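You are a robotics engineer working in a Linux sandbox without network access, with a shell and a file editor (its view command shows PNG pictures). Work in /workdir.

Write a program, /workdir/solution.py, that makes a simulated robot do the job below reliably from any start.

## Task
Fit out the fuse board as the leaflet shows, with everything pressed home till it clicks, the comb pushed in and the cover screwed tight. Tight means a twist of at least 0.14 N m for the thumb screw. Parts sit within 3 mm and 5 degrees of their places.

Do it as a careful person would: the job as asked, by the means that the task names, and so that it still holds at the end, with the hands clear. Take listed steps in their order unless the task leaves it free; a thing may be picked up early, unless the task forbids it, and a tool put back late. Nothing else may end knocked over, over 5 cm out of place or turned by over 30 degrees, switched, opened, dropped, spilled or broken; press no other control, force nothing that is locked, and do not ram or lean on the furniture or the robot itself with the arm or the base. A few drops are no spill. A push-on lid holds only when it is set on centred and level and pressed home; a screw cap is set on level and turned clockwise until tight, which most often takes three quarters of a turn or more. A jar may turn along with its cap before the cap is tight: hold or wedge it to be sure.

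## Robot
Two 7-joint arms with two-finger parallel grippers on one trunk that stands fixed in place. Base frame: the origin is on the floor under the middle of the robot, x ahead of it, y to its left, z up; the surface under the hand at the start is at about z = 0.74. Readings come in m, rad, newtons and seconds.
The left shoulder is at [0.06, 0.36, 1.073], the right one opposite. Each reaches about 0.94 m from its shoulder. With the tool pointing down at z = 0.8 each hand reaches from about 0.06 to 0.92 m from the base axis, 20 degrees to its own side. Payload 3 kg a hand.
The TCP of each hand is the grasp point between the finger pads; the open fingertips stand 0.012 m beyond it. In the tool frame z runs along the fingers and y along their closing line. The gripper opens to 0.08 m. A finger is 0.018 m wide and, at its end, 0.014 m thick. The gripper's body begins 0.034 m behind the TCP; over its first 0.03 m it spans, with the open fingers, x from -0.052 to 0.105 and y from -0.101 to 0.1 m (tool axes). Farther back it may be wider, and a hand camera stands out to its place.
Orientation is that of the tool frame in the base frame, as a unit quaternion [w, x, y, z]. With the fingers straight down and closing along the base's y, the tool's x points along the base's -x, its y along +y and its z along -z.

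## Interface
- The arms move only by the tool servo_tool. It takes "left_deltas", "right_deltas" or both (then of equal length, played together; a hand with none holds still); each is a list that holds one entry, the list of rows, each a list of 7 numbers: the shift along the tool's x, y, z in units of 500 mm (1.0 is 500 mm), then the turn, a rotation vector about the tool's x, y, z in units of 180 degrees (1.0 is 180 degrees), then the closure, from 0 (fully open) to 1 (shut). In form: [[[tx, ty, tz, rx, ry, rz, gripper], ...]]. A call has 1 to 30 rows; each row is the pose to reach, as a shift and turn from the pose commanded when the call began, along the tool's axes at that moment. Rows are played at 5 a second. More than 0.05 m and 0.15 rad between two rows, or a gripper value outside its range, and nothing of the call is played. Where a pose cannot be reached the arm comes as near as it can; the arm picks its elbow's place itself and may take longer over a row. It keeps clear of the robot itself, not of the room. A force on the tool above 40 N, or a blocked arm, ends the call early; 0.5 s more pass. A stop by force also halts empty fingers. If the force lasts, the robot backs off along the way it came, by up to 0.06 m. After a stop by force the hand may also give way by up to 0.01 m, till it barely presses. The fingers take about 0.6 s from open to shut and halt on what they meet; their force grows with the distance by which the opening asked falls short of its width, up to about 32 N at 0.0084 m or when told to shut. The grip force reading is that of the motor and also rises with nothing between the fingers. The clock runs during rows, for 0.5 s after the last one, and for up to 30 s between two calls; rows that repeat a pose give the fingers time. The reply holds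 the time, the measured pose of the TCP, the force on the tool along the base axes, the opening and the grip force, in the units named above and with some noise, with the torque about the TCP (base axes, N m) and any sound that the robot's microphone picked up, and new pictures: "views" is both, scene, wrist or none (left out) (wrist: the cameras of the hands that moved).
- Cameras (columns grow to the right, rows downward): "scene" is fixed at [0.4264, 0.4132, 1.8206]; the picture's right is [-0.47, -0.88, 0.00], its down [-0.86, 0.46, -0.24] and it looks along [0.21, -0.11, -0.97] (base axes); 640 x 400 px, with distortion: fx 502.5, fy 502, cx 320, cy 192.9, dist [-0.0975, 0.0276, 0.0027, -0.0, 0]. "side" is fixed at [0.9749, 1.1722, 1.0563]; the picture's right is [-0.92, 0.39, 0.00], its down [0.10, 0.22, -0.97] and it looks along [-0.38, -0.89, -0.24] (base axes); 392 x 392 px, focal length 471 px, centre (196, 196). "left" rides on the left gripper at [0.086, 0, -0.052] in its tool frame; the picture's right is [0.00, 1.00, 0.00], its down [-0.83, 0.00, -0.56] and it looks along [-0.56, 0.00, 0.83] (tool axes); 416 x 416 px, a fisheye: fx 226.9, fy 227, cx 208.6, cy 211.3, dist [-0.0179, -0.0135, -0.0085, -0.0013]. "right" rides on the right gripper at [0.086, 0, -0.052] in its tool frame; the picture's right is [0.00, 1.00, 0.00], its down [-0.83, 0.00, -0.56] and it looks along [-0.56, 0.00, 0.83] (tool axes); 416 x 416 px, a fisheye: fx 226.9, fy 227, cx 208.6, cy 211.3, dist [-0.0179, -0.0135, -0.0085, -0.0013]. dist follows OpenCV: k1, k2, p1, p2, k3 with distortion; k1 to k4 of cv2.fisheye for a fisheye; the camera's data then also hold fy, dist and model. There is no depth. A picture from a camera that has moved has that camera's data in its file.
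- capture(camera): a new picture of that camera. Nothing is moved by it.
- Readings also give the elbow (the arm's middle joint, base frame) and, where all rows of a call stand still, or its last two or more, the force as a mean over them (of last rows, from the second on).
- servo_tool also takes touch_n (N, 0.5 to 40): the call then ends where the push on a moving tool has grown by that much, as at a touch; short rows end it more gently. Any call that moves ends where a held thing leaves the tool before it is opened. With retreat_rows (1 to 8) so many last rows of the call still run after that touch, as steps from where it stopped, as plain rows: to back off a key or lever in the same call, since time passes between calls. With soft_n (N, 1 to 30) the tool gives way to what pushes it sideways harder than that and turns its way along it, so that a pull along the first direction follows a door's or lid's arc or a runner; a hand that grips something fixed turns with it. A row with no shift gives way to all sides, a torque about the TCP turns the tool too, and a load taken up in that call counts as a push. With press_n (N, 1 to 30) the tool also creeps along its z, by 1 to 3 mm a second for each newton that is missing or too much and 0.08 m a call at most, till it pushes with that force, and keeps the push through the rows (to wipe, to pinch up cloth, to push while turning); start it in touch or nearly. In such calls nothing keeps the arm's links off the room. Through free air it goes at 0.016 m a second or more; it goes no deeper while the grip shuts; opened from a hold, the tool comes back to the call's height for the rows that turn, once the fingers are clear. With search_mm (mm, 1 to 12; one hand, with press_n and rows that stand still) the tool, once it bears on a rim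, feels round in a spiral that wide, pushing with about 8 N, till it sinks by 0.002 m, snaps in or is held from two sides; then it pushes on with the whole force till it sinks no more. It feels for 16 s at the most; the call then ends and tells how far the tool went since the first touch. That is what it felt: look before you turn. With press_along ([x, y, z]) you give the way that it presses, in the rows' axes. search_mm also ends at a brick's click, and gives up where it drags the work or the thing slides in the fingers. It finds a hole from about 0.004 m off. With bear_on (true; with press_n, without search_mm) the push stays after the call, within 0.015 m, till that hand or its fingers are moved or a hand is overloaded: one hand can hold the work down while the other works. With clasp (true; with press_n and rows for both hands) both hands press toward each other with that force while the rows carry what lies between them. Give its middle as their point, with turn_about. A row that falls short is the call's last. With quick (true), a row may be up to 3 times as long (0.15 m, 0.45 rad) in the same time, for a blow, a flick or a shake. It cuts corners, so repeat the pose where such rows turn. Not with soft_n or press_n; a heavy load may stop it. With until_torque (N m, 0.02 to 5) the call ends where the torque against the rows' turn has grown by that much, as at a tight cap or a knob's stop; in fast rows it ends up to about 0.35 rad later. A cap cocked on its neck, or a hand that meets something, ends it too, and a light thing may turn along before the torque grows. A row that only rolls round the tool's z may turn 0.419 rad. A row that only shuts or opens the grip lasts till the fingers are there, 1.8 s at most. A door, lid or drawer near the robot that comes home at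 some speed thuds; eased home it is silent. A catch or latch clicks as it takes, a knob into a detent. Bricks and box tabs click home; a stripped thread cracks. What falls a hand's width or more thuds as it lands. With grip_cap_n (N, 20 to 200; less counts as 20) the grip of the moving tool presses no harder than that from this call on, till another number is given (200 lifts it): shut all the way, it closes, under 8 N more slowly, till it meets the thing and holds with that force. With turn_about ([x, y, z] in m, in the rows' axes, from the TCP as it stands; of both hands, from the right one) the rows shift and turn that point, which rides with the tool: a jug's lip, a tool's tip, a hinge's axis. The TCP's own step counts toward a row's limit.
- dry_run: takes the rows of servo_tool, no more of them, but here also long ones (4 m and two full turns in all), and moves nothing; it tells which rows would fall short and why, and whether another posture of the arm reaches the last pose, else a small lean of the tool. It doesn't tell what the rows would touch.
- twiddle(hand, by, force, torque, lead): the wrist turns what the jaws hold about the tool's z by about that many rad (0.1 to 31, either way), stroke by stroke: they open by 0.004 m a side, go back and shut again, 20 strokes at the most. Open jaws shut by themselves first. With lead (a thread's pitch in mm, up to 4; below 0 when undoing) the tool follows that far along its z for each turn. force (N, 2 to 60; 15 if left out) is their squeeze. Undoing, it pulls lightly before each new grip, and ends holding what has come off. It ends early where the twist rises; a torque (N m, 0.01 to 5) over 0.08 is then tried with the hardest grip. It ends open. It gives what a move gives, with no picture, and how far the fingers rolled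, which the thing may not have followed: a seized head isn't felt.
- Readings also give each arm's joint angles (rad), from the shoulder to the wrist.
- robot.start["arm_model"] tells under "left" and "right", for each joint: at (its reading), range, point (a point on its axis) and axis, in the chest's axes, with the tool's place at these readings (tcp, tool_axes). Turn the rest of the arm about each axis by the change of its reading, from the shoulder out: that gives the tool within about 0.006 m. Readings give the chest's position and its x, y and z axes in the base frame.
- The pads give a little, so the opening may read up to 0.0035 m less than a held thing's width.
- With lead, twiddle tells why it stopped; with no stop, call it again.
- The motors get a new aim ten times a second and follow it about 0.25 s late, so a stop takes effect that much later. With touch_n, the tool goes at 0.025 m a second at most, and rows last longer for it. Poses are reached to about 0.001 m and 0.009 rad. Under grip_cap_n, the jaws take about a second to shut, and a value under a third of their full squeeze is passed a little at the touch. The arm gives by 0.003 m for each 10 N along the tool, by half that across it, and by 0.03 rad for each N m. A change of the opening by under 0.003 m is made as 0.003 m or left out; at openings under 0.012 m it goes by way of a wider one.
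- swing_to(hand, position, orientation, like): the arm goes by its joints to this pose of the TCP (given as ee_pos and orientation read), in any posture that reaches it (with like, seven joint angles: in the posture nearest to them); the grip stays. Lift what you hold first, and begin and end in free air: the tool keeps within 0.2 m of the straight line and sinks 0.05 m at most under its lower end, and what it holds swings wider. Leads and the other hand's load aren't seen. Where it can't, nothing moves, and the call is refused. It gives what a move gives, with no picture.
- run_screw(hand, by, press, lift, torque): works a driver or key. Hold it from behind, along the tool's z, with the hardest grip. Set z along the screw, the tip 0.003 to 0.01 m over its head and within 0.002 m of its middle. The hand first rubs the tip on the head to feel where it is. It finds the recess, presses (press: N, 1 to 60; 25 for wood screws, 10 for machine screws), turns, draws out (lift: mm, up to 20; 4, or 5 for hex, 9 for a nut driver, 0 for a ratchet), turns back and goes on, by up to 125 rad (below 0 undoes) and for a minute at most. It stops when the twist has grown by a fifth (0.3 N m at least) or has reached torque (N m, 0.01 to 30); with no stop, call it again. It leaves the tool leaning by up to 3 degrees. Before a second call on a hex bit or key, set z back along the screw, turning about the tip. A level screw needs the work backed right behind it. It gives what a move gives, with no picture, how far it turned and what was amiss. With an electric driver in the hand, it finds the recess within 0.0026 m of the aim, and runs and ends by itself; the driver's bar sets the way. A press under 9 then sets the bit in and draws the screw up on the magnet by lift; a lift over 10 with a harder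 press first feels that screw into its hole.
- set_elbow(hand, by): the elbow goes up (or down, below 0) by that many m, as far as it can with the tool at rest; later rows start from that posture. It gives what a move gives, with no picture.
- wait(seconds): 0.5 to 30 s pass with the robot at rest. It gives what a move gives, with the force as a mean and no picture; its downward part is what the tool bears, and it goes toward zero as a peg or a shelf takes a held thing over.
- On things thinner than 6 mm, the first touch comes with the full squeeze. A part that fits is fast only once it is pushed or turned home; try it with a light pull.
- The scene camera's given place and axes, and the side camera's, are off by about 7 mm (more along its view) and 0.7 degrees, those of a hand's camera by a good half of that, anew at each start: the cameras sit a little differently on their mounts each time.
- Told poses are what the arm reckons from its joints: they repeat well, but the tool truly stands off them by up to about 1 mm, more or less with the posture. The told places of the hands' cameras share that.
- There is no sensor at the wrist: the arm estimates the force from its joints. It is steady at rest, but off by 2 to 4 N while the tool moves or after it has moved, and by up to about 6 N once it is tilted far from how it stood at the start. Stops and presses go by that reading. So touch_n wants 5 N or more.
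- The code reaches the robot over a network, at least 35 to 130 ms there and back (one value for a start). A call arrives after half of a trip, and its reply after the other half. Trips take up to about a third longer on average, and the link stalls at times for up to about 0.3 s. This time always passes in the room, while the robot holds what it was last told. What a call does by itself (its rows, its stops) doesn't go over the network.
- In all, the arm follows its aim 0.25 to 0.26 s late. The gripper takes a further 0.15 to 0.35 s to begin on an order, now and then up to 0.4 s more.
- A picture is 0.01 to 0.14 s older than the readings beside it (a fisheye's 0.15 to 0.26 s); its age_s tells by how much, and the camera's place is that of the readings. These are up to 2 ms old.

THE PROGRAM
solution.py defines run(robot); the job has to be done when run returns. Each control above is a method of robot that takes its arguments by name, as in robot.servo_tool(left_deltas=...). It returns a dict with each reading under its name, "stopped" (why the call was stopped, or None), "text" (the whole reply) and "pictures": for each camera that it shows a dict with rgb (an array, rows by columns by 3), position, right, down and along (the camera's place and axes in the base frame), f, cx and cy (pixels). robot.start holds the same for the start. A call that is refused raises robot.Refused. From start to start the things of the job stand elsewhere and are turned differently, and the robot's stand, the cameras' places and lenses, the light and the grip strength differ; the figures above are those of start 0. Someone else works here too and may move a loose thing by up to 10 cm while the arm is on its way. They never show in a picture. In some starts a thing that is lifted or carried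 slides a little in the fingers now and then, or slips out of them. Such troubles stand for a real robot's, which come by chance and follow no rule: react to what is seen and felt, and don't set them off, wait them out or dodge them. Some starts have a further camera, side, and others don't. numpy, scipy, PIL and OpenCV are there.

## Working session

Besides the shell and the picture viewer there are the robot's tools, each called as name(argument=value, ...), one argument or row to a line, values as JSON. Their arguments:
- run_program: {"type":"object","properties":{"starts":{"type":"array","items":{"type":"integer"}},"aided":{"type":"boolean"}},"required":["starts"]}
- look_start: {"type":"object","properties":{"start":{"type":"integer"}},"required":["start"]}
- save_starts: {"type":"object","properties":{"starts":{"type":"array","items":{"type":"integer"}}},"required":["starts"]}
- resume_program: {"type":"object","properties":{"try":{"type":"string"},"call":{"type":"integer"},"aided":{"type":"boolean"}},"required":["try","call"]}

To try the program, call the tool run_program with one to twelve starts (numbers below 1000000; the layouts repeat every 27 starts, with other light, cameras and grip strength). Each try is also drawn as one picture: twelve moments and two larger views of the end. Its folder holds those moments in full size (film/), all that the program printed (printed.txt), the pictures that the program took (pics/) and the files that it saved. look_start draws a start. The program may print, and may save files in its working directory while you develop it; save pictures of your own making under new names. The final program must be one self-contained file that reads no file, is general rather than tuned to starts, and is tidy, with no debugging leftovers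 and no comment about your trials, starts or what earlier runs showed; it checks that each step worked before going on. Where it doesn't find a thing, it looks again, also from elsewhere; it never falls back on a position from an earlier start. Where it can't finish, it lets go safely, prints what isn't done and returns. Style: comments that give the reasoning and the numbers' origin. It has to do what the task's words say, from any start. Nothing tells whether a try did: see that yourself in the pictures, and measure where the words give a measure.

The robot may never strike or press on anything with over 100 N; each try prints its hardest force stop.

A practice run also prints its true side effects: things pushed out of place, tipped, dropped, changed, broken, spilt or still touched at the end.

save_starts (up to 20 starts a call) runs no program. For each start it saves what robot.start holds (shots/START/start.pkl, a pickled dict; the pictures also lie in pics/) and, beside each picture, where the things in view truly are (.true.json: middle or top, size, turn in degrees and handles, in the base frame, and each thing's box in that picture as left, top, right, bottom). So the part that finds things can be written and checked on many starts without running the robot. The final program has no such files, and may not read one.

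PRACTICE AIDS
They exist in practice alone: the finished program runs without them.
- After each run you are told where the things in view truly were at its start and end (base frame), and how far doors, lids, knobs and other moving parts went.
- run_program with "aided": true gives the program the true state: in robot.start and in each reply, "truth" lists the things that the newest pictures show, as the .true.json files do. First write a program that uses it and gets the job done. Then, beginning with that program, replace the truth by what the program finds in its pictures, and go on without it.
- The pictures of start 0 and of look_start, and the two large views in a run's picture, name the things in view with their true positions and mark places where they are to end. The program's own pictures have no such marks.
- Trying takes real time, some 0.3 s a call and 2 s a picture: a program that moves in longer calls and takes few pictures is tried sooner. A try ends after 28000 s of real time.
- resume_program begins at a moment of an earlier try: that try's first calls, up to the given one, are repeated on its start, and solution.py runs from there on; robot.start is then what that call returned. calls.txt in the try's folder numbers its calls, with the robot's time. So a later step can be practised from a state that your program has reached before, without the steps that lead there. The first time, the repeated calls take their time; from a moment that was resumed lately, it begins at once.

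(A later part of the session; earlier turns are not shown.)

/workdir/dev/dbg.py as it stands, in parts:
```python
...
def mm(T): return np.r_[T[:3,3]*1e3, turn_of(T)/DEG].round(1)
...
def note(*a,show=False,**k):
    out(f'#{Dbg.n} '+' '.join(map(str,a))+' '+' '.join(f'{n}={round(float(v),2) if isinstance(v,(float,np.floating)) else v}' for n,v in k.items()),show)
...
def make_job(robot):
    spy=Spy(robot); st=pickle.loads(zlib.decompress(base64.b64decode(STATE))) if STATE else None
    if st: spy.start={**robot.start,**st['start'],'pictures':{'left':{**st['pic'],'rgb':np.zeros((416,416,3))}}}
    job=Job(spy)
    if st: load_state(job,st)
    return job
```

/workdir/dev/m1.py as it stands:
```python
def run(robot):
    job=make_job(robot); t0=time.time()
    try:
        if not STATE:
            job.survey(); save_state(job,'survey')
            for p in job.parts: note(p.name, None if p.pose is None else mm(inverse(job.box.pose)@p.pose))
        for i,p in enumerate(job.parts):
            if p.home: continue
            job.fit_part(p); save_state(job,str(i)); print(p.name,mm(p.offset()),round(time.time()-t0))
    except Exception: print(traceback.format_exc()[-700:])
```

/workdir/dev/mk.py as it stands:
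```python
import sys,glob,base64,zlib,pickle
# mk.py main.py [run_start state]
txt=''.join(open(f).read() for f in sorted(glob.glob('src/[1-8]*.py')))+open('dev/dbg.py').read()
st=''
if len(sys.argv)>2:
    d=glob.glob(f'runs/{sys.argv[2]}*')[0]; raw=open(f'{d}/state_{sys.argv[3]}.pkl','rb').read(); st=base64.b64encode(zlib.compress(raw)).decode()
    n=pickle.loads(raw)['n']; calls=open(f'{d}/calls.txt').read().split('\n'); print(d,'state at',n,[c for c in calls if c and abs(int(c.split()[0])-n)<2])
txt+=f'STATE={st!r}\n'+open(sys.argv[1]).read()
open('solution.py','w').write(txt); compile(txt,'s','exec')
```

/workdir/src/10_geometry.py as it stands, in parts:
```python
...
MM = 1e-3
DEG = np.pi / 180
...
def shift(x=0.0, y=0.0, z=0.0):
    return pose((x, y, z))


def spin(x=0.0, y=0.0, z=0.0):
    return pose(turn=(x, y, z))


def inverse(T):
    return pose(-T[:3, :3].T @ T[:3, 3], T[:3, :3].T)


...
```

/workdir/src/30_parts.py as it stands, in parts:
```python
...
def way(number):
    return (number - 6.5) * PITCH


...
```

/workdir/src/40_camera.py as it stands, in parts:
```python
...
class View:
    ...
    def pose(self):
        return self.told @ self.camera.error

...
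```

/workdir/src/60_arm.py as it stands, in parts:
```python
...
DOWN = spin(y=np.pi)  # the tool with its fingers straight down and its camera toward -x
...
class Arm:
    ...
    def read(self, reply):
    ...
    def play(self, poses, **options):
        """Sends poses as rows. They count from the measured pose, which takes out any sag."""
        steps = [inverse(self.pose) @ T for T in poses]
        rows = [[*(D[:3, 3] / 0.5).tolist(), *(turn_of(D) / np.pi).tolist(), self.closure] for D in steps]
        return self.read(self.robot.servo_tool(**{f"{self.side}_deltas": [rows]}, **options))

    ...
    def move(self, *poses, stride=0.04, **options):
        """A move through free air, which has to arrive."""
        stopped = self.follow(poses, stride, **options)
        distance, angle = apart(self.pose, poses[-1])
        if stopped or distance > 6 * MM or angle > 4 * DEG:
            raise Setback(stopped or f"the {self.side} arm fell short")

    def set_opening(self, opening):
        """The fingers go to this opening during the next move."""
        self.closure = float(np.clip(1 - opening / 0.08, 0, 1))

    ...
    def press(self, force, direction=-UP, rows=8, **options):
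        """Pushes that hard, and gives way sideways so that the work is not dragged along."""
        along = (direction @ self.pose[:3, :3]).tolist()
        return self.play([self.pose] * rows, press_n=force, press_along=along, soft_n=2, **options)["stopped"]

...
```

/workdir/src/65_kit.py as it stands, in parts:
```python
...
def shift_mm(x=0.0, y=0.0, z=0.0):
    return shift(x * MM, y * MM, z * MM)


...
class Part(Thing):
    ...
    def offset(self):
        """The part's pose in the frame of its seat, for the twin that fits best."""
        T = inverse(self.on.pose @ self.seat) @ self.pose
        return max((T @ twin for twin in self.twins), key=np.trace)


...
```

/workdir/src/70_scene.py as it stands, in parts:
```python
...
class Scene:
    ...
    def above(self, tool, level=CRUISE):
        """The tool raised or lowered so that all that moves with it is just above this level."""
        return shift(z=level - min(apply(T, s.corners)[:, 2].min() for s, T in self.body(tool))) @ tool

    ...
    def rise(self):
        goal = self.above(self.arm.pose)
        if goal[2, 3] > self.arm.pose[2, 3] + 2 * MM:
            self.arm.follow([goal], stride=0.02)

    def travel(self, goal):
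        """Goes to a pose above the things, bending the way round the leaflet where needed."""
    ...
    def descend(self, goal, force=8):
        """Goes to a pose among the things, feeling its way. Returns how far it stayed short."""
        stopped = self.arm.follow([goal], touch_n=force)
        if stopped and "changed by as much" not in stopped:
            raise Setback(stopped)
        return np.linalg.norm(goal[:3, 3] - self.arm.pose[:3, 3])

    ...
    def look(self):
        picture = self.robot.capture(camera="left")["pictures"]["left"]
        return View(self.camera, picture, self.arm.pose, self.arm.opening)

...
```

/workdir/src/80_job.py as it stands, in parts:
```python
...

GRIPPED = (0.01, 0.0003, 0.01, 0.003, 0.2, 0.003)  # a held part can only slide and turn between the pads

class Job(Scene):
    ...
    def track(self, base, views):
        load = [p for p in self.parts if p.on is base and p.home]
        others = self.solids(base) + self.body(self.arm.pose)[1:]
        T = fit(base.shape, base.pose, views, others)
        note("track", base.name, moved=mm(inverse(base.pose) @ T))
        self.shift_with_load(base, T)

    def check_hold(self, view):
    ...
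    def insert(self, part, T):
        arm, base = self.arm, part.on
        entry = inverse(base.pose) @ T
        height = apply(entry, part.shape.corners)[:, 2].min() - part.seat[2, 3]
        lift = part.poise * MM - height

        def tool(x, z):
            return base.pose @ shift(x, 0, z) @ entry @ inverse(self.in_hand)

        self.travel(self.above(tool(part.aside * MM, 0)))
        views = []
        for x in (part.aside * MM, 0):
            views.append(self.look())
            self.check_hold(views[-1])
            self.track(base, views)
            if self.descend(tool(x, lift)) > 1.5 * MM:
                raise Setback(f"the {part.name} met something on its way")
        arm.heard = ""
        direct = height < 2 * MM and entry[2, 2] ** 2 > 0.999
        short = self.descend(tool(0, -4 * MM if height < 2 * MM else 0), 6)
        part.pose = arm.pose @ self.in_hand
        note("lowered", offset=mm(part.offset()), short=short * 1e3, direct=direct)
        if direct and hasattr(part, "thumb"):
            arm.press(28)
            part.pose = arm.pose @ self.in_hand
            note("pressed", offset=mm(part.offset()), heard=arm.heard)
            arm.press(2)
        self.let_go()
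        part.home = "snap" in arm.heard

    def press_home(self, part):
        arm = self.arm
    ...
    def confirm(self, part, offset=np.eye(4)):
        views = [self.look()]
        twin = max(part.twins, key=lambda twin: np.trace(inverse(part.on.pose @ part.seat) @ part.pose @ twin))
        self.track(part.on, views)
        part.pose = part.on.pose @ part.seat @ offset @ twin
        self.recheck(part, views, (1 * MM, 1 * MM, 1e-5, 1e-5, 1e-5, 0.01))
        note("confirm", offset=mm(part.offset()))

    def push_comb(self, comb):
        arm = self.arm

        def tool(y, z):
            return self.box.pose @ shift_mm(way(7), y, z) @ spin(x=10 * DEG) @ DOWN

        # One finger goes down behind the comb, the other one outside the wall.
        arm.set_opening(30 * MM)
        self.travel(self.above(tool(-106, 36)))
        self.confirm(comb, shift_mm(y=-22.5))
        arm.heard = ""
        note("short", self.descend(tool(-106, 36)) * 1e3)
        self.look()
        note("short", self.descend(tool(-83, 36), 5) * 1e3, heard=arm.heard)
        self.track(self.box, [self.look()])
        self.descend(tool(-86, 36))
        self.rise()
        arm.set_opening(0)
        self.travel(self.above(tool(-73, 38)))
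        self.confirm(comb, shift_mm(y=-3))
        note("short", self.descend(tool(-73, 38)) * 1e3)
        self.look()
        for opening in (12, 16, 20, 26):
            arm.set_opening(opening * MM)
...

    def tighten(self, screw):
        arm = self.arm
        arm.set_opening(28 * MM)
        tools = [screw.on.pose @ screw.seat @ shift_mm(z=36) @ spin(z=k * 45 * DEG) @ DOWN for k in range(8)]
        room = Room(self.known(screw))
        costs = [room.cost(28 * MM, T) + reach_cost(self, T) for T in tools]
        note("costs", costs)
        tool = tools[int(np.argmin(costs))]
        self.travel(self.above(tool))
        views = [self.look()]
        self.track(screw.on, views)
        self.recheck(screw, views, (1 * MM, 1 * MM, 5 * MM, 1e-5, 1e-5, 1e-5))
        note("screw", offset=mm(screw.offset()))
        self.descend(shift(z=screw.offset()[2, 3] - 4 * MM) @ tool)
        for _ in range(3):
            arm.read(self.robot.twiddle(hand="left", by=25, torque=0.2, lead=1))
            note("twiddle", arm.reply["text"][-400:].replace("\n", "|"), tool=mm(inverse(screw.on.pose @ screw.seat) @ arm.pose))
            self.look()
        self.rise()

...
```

View /tmp/a.png

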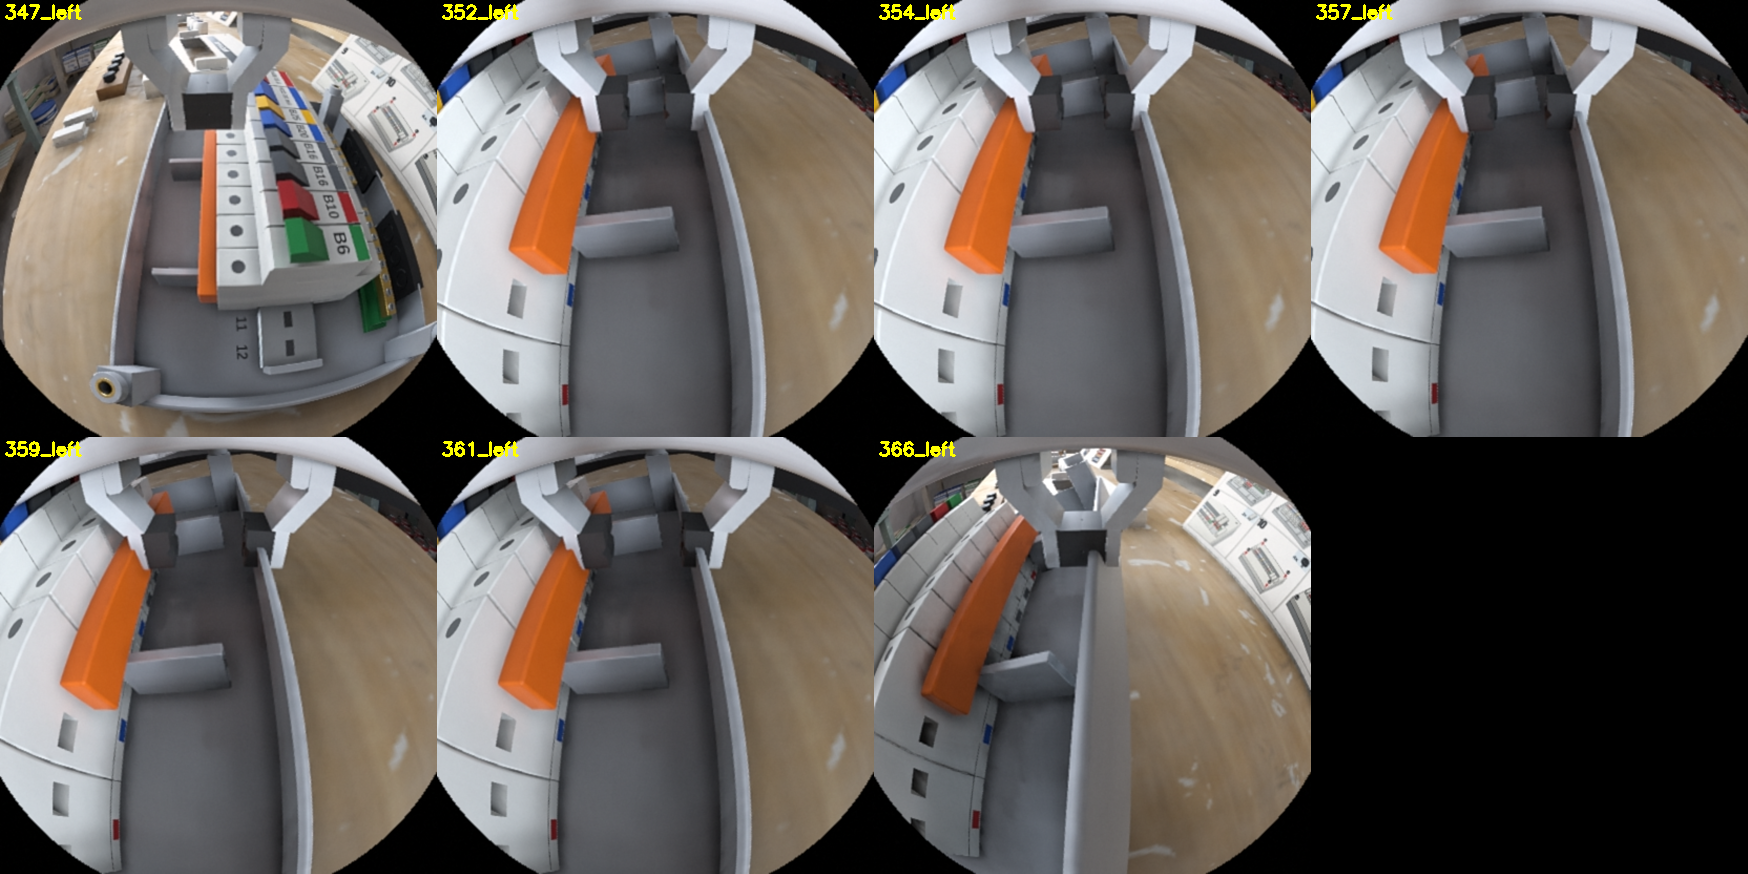

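```bash
cd /workdir && cat > dev/m2.py <<'EOF'
def run(robot):
    job=make_job(robot); arm=job.arm; comb=job.parts[12]
    def tool(y, z, a=10, x=way(7)): return job.box.pose @ shift_mm(x, y, z) @ spin(x=a * DEG) @ spin(z=np.pi/2) @ DOWN
    def rep(t): note(t,opening=arm.opening*1e3,heard=arm.heard,tool=mm(inverse(job.box.pose)@arm.pose)[:3],f=arm.force@job.box.pose[:3,:3],show=True)
    try:
        arm.set_opening(30*MM); job.travel(job.above(tool(-66,40))); job.descend(tool(-66,40)); job.look()
        job.descend(tool(30,40),15); rep('backed'); job.look()
        arm.press(30,job.box.pose[:3,1],rows=14); rep('pressed'); job.look(); arm.press(2,job.box.pose[:3,1])
        arm.move(shift(*(-0.006*job.box.pose[:3,1]))@arm.pose)
        job.rise(); job.look()
    except Exception: print(traceback.format_exc()[-700:])
EOF
python dev/mk.py dev/m2.py 015 12
```

```text
runs/015_start2 state at 303 ['302 496.8 s servo_tool', '303 496.9 s capture', '304 501.2 s servo_tool']
```

resume_program(
  try="015_start2",
  call=302,
)

```text
start 2: the program ran to its end; ended at 517 s after 11 calls; force stops 0; side effects: none; picture: runs/017_start2/film.png
truly, at the start (base frame, m): fuse board box middle [0.702, 0.245, 0.771], turned -147.0 degrees; comb busbar middle [0.552, 0.341, 0.748], turned -115.0 degrees; cable entry plate middle [0.599, 0.477, 0.753], turned -134.0 degrees; cable entry plate middle [0.661, 0.425, 0.753], turned -134.0 degrees; fuse board cover middle [0.927, 0.495, 0.763], turned -134.0 degrees; red main switch middle [0.567, -0.027, 0.778], turned -141.0 degrees; blue residual current switch middle [0.611, 0.059, 0.778], turned -159.0 degrees; yellow twenty-five amp breaker middle [0.399, 0.071, 0.778], turned -136.0 degrees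; blue twenty amp breaker middle [0.51, 0.177, 0.778], turned -145.0 degrees; grey sixteen amp breaker middle [0.361, 0.016, 0.778], turned -136.0 degrees; grey sixteen amp breaker middle [0.486, 0.123, 0.778], turned -129.0 degrees; red ten amp breaker middle [0.435, 0.09, 0.778], turned -140.0 degrees; green six amp breaker middle [0.46, -0.074, 0.778], turned -160.0 degrees; blue neutral bar middle [0.427, 0.248, 0.752], turned -143.0 degrees; green earth bar middle [0.309, 0.172, 0.752], turned -142.0 degrees; blanking plug middle [0.659, 0.499, 0.748], turned -135.0 degrees
truly, at the end (base frame, m): fuse board box middle [0.73, 0.151, 0.771], turned -138.0 degrees; comb busbar middle [0.695, 0.174, 0.774], turned -138.0 degrees; cable entry plate middle [0.755, 0.048, 0.761], turned -138.0 degrees; cable entry plate middle [0.829, 0.116, 0.763], turned -138.0 degrees; fuse board cover middle [0.927, 0.495, 0.763], turned -134.0 degrees; red main switch middle [0.795, 0.211, 0.785], turned -138.0 degrees; blue residual current switch middle [0.769, 0.187, 0.785], turned -138.0 degrees; yellow twenty-five amp breaker middle [0.749, 0.169, 0.785], turned -138.0 degrees; blue twenty amp breaker middle [0.736, 0.157, 0.785], turned -138.0 degrees; grey sixteen amp breaker middle [0.723, 0.145, 0.785], turned -138.0 degrees; grey sixteen amp breaker middle [0.71, 0.133, 0.785], turned -138.0 degrees; red ten amp breaker middle [0.697, 0.121, 0.785], turned -137.0 degrees; green six amp breaker middle [0.684, 0.109, 0.785], turned -138.0 degrees; blue neutral bar middle [0.812, 0.138, 0.756], turned -138.0 degrees; green earth bar middle [0.736, 0.068, 0.756], turned -137.0 degrees; blanking plug middle [0.659, 0.499, 0.748], turned -135.0 degrees
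#307 backed opening=29.9 heard= tool=[ 9.  28.6 39.8] f=[ 0.6 -4.6  1.9]
#309 pressed opening=29.1 heard= tool=[17.7 48.7 40.2] f=[ 10.  -27.    5.4]
```

```bash
cd /workdir && python - <<'EOF'
s=open('src/80_job.py').read()
a=s.index('    def push_comb('); b=s.index('    def tighten(')
s=s[:a]+'''    def push_comb(self, comb):
        arm = self.arm

        def tool(y):
            return self.box.pose @ shift_mm(way(7), y, 35) @ spin(x=10 * DEG) @ DOWN

        # One finger goes down behind the comb, the other one outside the wall.
        arm.set_opening(40 * MM)
        self.travel(self.above(tool(-111)))
        self.confirm(comb, shift_mm(y=-22.5))
        note("short", self.descend(tool(-111)) * 1e3)
        note("short", self.descend(tool(-82)) * 1e3, heard=arm.heard)
        self.descend(tool(-88))
        self.rise()

'''+s[b:]
s=s.replace('''            self.track(base, views)
            if self.descend(tool(x, lift))''','''            if not isinstance(part, Cover):
                self.track(base, views)
            if self.descend(tool(x, lift))''')
s=s.replace('''        note("lowered", offset=mm(part.offset()), short=short * 1e3, direct=direct)
''','''        note("lowered", offset=mm(part.offset()), short=short * 1e3, direct=direct)
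        if isinstance(part, (Cover, Screw)):
            self.check_hold(self.look())
            arm.play([arm.pose] * 2, press_n=8, search_mm=3)
            part.pose = arm.pose @ self.in_hand
            note("searched", arm.reply["text"][-300:].replace("\\n", "|"), offset=mm(part.offset()))
            arm.press(2)
            self.check_hold(self.look())
''')
s=s.replace('''        self.track(part.on, views)
        part.pose = part.on.pose @ part.seat @ offset @ twin
''','''        part.pose = part.on.pose @ part.seat @ offset @ twin
        if not isinstance(part, Cover):
            self.track(part.on, views)
        part.pose = part.on.pose @ part.seat @ offset @ twin
''')
s=s.replace("GRIPPED = (0.01, 0.0003, 0.01, 0.003, 0.2, 0.003)","GRIPPED = (0.01, 0.0003, 0.01, 0.01, 0.2, 0.01)")
open('src/80_job.py','w').write(s)
EOF
python dev/mk.py dev/m1.py 015 12
```

```text
runs/015_start2 state at 303 ['302 496.8 s servo_tool', '303 496.9 s capture', '304 501.2 s servo_tool']
```

resume_program(
  try="015_start2",
  call=302,
)

```text
start 2: the program ran to its end; ended at 570 s after 33 calls; force stops 0; side effects: fb blank1 is still touched; picture: runs/018_start2/film.png
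truly, at the start (base frame, m): fuse board box middle [0.702, 0.245, 0.771], turned -147.0 degrees; comb busbar middle [0.552, 0.341, 0.748], turned -115.0 degrees; cable entry plate middle [0.599, 0.477, 0.753], turned -134.0 degrees; cable entry plate middle [0.661, 0.425, 0.753], turned -134.0 degrees; fuse board cover middle [0.927, 0.495, 0.763], turned -134.0 degrees; red main switch middle [0.567, -0.027, 0.778], turned -141.0 degrees; blue residual current switch middle [0.611, 0.059, 0.778], turned -159.0 degrees; yellow twenty-five amp breaker middle [0.399, 0.071, 0.778], turned -136.0 degrees; blue twenty amp breaker middle [0.51, 0.177, 0.778], turned -145.0 degrees; grey sixteen amp breaker middle [0.361, 0.016, 0.778], turned -136.0 degrees; grey sixteen amp breaker middle [0.486, 0.123, 0.778], turned -129.0 degrees; red ten amp breaker middle [0.435, 0.09, 0.778], turned -140.0 degrees; green six amp breaker middle [0.46, -0.074, 0.778], turned -160.0 degrees; blue neutral bar middle [0.427, 0.248, 0.752], turned -143.0 degrees; green earth bar middle [0.309, 0.172, 0.752], turned -142.0 degrees; blanking plug middle [0.659, 0.499, 0.748], turned -135.0 degrees
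truly, at the end (base frame, m): fuse board box middle [0.681, 0.252, 0.771], turned -147.0 degrees; comb busbar middle [0.651, 0.28, 0.774], turned -147.0 degrees; cable entry plate middle [0.69, 0.146, 0.761], turned -147.0 degrees; cable entry plate middle [0.774, 0.2, 0.761], turned -147.0 degrees; fuse board cover middle [0.681, 0.252, 0.797], turned -147.0 degrees; red main switch middle [0.755, 0.3, 0.785], turned -147.0 degrees; blue residual current switch middle [0.726, 0.281, 0.785], turned -147.0 degrees; yellow twenty-five amp breaker middle [0.703, 0.266, 0.785], turned -147.0 degrees; blue twenty amp breaker middle [0.688, 0.257, 0.785], turned -147.0 degrees; grey sixteen amp breaker middle [0.673, 0.247, 0.785], turned -147.0 degrees; grey sixteen amp breaker middle [0.658, 0.237, 0.785], turned -147.0 degrees; red ten amp breaker middle [0.644, 0.227, 0.785], turned -147.0 degrees; green six amp breaker middle [0.629, 0.218, 0.785], turned -147.0 degrees; blanking plug middle [0.659, 0.499, 0.748], turned -135.0 degrees; blanking plug middle [0.616, 0.209, 0.822], turned 33.0 degrees; thumb screw middle [0.858, 0.634, 0.762], turned -135.0 degrees
cover [ 0.5 -2.3  0.   0.   0.   0.3] 87
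Traceback (most recent call last):
  File "solution.py", line 1706, in run
    job.fit_part(p); save_state(job,str(i)); print(p.name,mm(p.offset()),round(time.time()-t0))
    ~~~~~~~~~~~~^^^
  File "solution.py", line 1636, in fit_part
    self.insert(part, self.best_target(self.seats(part)))
    ~~~~~~~~~~~^^^^^^^^^^^^^^^^^^^^^^^^^^^^^^^^^^^^^^^^^^
  File "solution.py", line 1547, in insert
    raise Setback(f"the {part.name} met something on its way")
<run_path>.Setback: the blanking plug 11 met something on its way
```

```bash
cd /workdir && ls && wc -l src/*.py dev/*.py && tail -50 runs/018_start2/log.txt
```

```text
dev
pics
runs
shots
solution.py
src
start0
    65 src/10_geometry.py
   207 src/20_shapes.py
   116 src/30_parts.py
   219 src/40_camera.py
   268 src/50_search.py
   118 src/60_arm.py
   167 src/65_kit.py
   169 src/70_scene.py
   119 src/75_plan.py
   197 src/80_job.py
    43 dev/ba0.py
    34 dev/base0.py
    59 dev/cam.py
    51 dev/dbg.py
    19 dev/e1.py
    25 dev/e2.py
    23 dev/e3.py
    39 dev/e4.py
    42 dev/e5.py
    23 dev/e6.py
    19 dev/e7.py
    22 dev/f1.py
    27 dev/f2.py
    18 dev/f3.py
    83 dev/fitlib.py
     6 dev/fits.py
    45 dev/hand1.py
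    52 dev/hand2.py
    10 dev/hs.py
    12 dev/leaf.py
    10 dev/leaf2.py
    30 dev/lib.py
    10 dev/m1.py
    11 dev/m2.py
     9 dev/mk.py
    12 dev/mont.py
    10 dev/o1.py
    13 dev/o2.py
    14 dev/show.py
    15 dev/t1.py
     4 dev/t2.py
    19 dev/t3.py
    17 dev/t4.py
    30 dev/t5.py
     8 dev/t6.py
    19 dev/t7.py
    12 dev/t8.py
    15 dev/t9.py
    18 dev/tab.py
  2573 total
#303 plan cover grasp=[ 118.8    0.    45.  -127.3  127.3    0. ] opening=25.7 blocker=None
   304 servo l t501 {} p[843.5 410.3 847.4] f[-0.6 -0.7  0.8] o26.0 
#305 recheck cover merit=1.57 moved=[ 0.3  0.3 -0.  -0.   0.   0.2]
   306 servo l t504 {'touch_n': 8} p[844.7 410.9 810.2] f[-0.5 -0.6  1.2] o26.0 
#307 recheck cover merit=1.47 moved=[ 0.  -0.3 -0.  -0.   0.  -0. ]
   308 servo l t506 {'touch_n': 8} p[843.8 411.4 785.2] f[ 0.1 -0.9  1.4] o26.0 
   309 servo l t507 {} p[843.7 411.6 785. ] f[ 0.6 -0.7  1.5] o11.8 
#309 gripped opening=11.8 width=11.7 off=[-0.1 -0.2  0.2  0.1  0.1  0. ]
   310 servo l t509 {} p[843.4 411.4 879.9] f[ 0.6  0.  -1.6] o11.8 
   311 servo l t512 {} p[579.  184.8 878.7] f[ 0.  -0.3 -2.5] o11.8 
#312 hold cover merit=1.13 edges=0.63 moved=[-0.1  1.   1.   0.1 -0.2  0. ] opening=11.8
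   313 servo l t514 {'touch_n': 8} p[579.2 185.  851.9] f[ 1.4 -1.3 -0.5] o11.8 
#314 hold cover merit=1.16 edges=0.65 moved=[-0.4 -0.5 -0.2  0.1 -0.1 -0. ] opening=11.8
   315 servo l t515 {'touch_n': 8} p[579.4 184.8 852.2] f[ 0.4 -0.2 -1. ] o11.8 
   316 servo l t518 {'touch_n': 6} p[579.8 184.6 819.9] f[ 0.1 -0.7 -0.8] o11.8 ['stopped in row 2 (left hand): TOUCH; the comm']
#316 lowered offset=[-0.4  0.5  1.   0.1  0.2  0. ] short=3.63 direct=True
#317 hold cover merit=1.23 edges=0.71 moved=[ 0.   0.2  0.1  0.   0.2 -0. ] opening=11.8
   318 servo l t535 {'press_n': 8, 'search_mm': 3} p[581.1 187.6 818.7] f[-1.  -1.2  6.7] o11.8 ['the left tool went since the first touch: [0.0015, 0.0031, -0.0005]']
#318 searched .4, 1.286, 0.051]|right_elbow: [-0.118, -0.4519, 1.3309]|left joints allow a turn about the tool's z of: [3.665, -3.491]|the left tool went since the first touch: [0.0015, 0.0031, -0.0005]|chest position: [-0.0003, 0.0001, 1.073]|chest axes: [[1.0, 0.0, 0.0003], [0.0, 1.0, 0.0], [-0.0003, 0.0, 1.0]] offset=[-3.2 -3.  -0.7 -0.2  0.   0.7]
   319 servo l t537 {'press_n': 2, 'soft_n': 2} p[580.9 188.5 820.8] f[-0.1 -0.7  0.3] o11.8 
#320 hold cover merit=1.22 edges=0.7 moved=[ 0.1 -0.2 -0.9 -0.  -0.3 -0. ] opening=11.8
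   321 servo l t539 {} p[580.8 188.6 819.9] f[-0.7  0.1  1.2] o16.8 
   322 servo l t540 {} p[580.9 188.4 847.7] f[1.2 0.2 0.9] o16.8 
#323 recheck cover merit=0.9 moved=[ 0.5 -2.3  0.   0.   0.   0.3]
#323 confirm offset=[ 0.5 -2.3  0.   0.   0.   0.3]
#323 after home=False
#323 STATE 13 
#323 plan blanking plug 11 grasp=[ -5.    0.   20.5 180.    0.    0. ] opening=58.5 blocker=None
   324 servo l t545 {} p[666.6 448.3 847.6] f[ 1.1 -1.3  2. ] o58.7 
   325 servo l t547 {} p[692.3 525.3 846.3] f[ 1.  -0.8  1.1] o58.7 
#326 recheck blanking plug 11 merit=1.52 moved=[ 0.5  0.4 -0.   0.   0.  -0.3]
   327 servo l t551 {'touch_n': 8} p[692.9 525.4 786. ] f[-0.4 -0.4  1.4] o58.7 
#328 recheck blanking plug 11 merit=1.49 moved=[-0.2 -0.1 -0.   0.   0.   0.4]
   329 servo l t553 {'touch_n': 8} p[691.9 525.2 760.3] f[ 0.2 -0.1  1.2] o58.7 
   330 servo l t555 {} p[692.  525.1 760.4] f[ 0.1 -0.   1.3] o44.1 
#330 gripped opening=44.1 width=44.5 off=[-0.3 -0.  -0.2 -0.5 -0.1 -0.2]
   331 servo l t556 {} p[692.  525.  855.2] f[-1.4 -1.2  0.7] o44.1 
   332 servo l t561 {} p[656.  390.4 856.4] f[ 1.4 -0.5  0.8] o44.1 
   333 servo l t566 {} p[620.  257.7 856.1] f[ 1.5 -0.4  1. ] o44.1 
   334 servo l t568 {} p[605.6 203.2 855.3] f[ 0.6 -0.3  1.8] o44.1 
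#335 hold blanking plug 11 merit=1.21 edges=0.65 moved=[-2.6 -0.7  2.  -0.2 -0.1  0.2] opening=44.1
#335 track cover moved=[-4.5 -1.1 -0.   0.   0.   0.2]
   336 servo l t570 {'touch_n': 8} p[611.1 207.  834.2] f[-1.5 -0.6  2. ] o44.1 ['stopped in row 2 (left hand): TOUCH; the comm']
```

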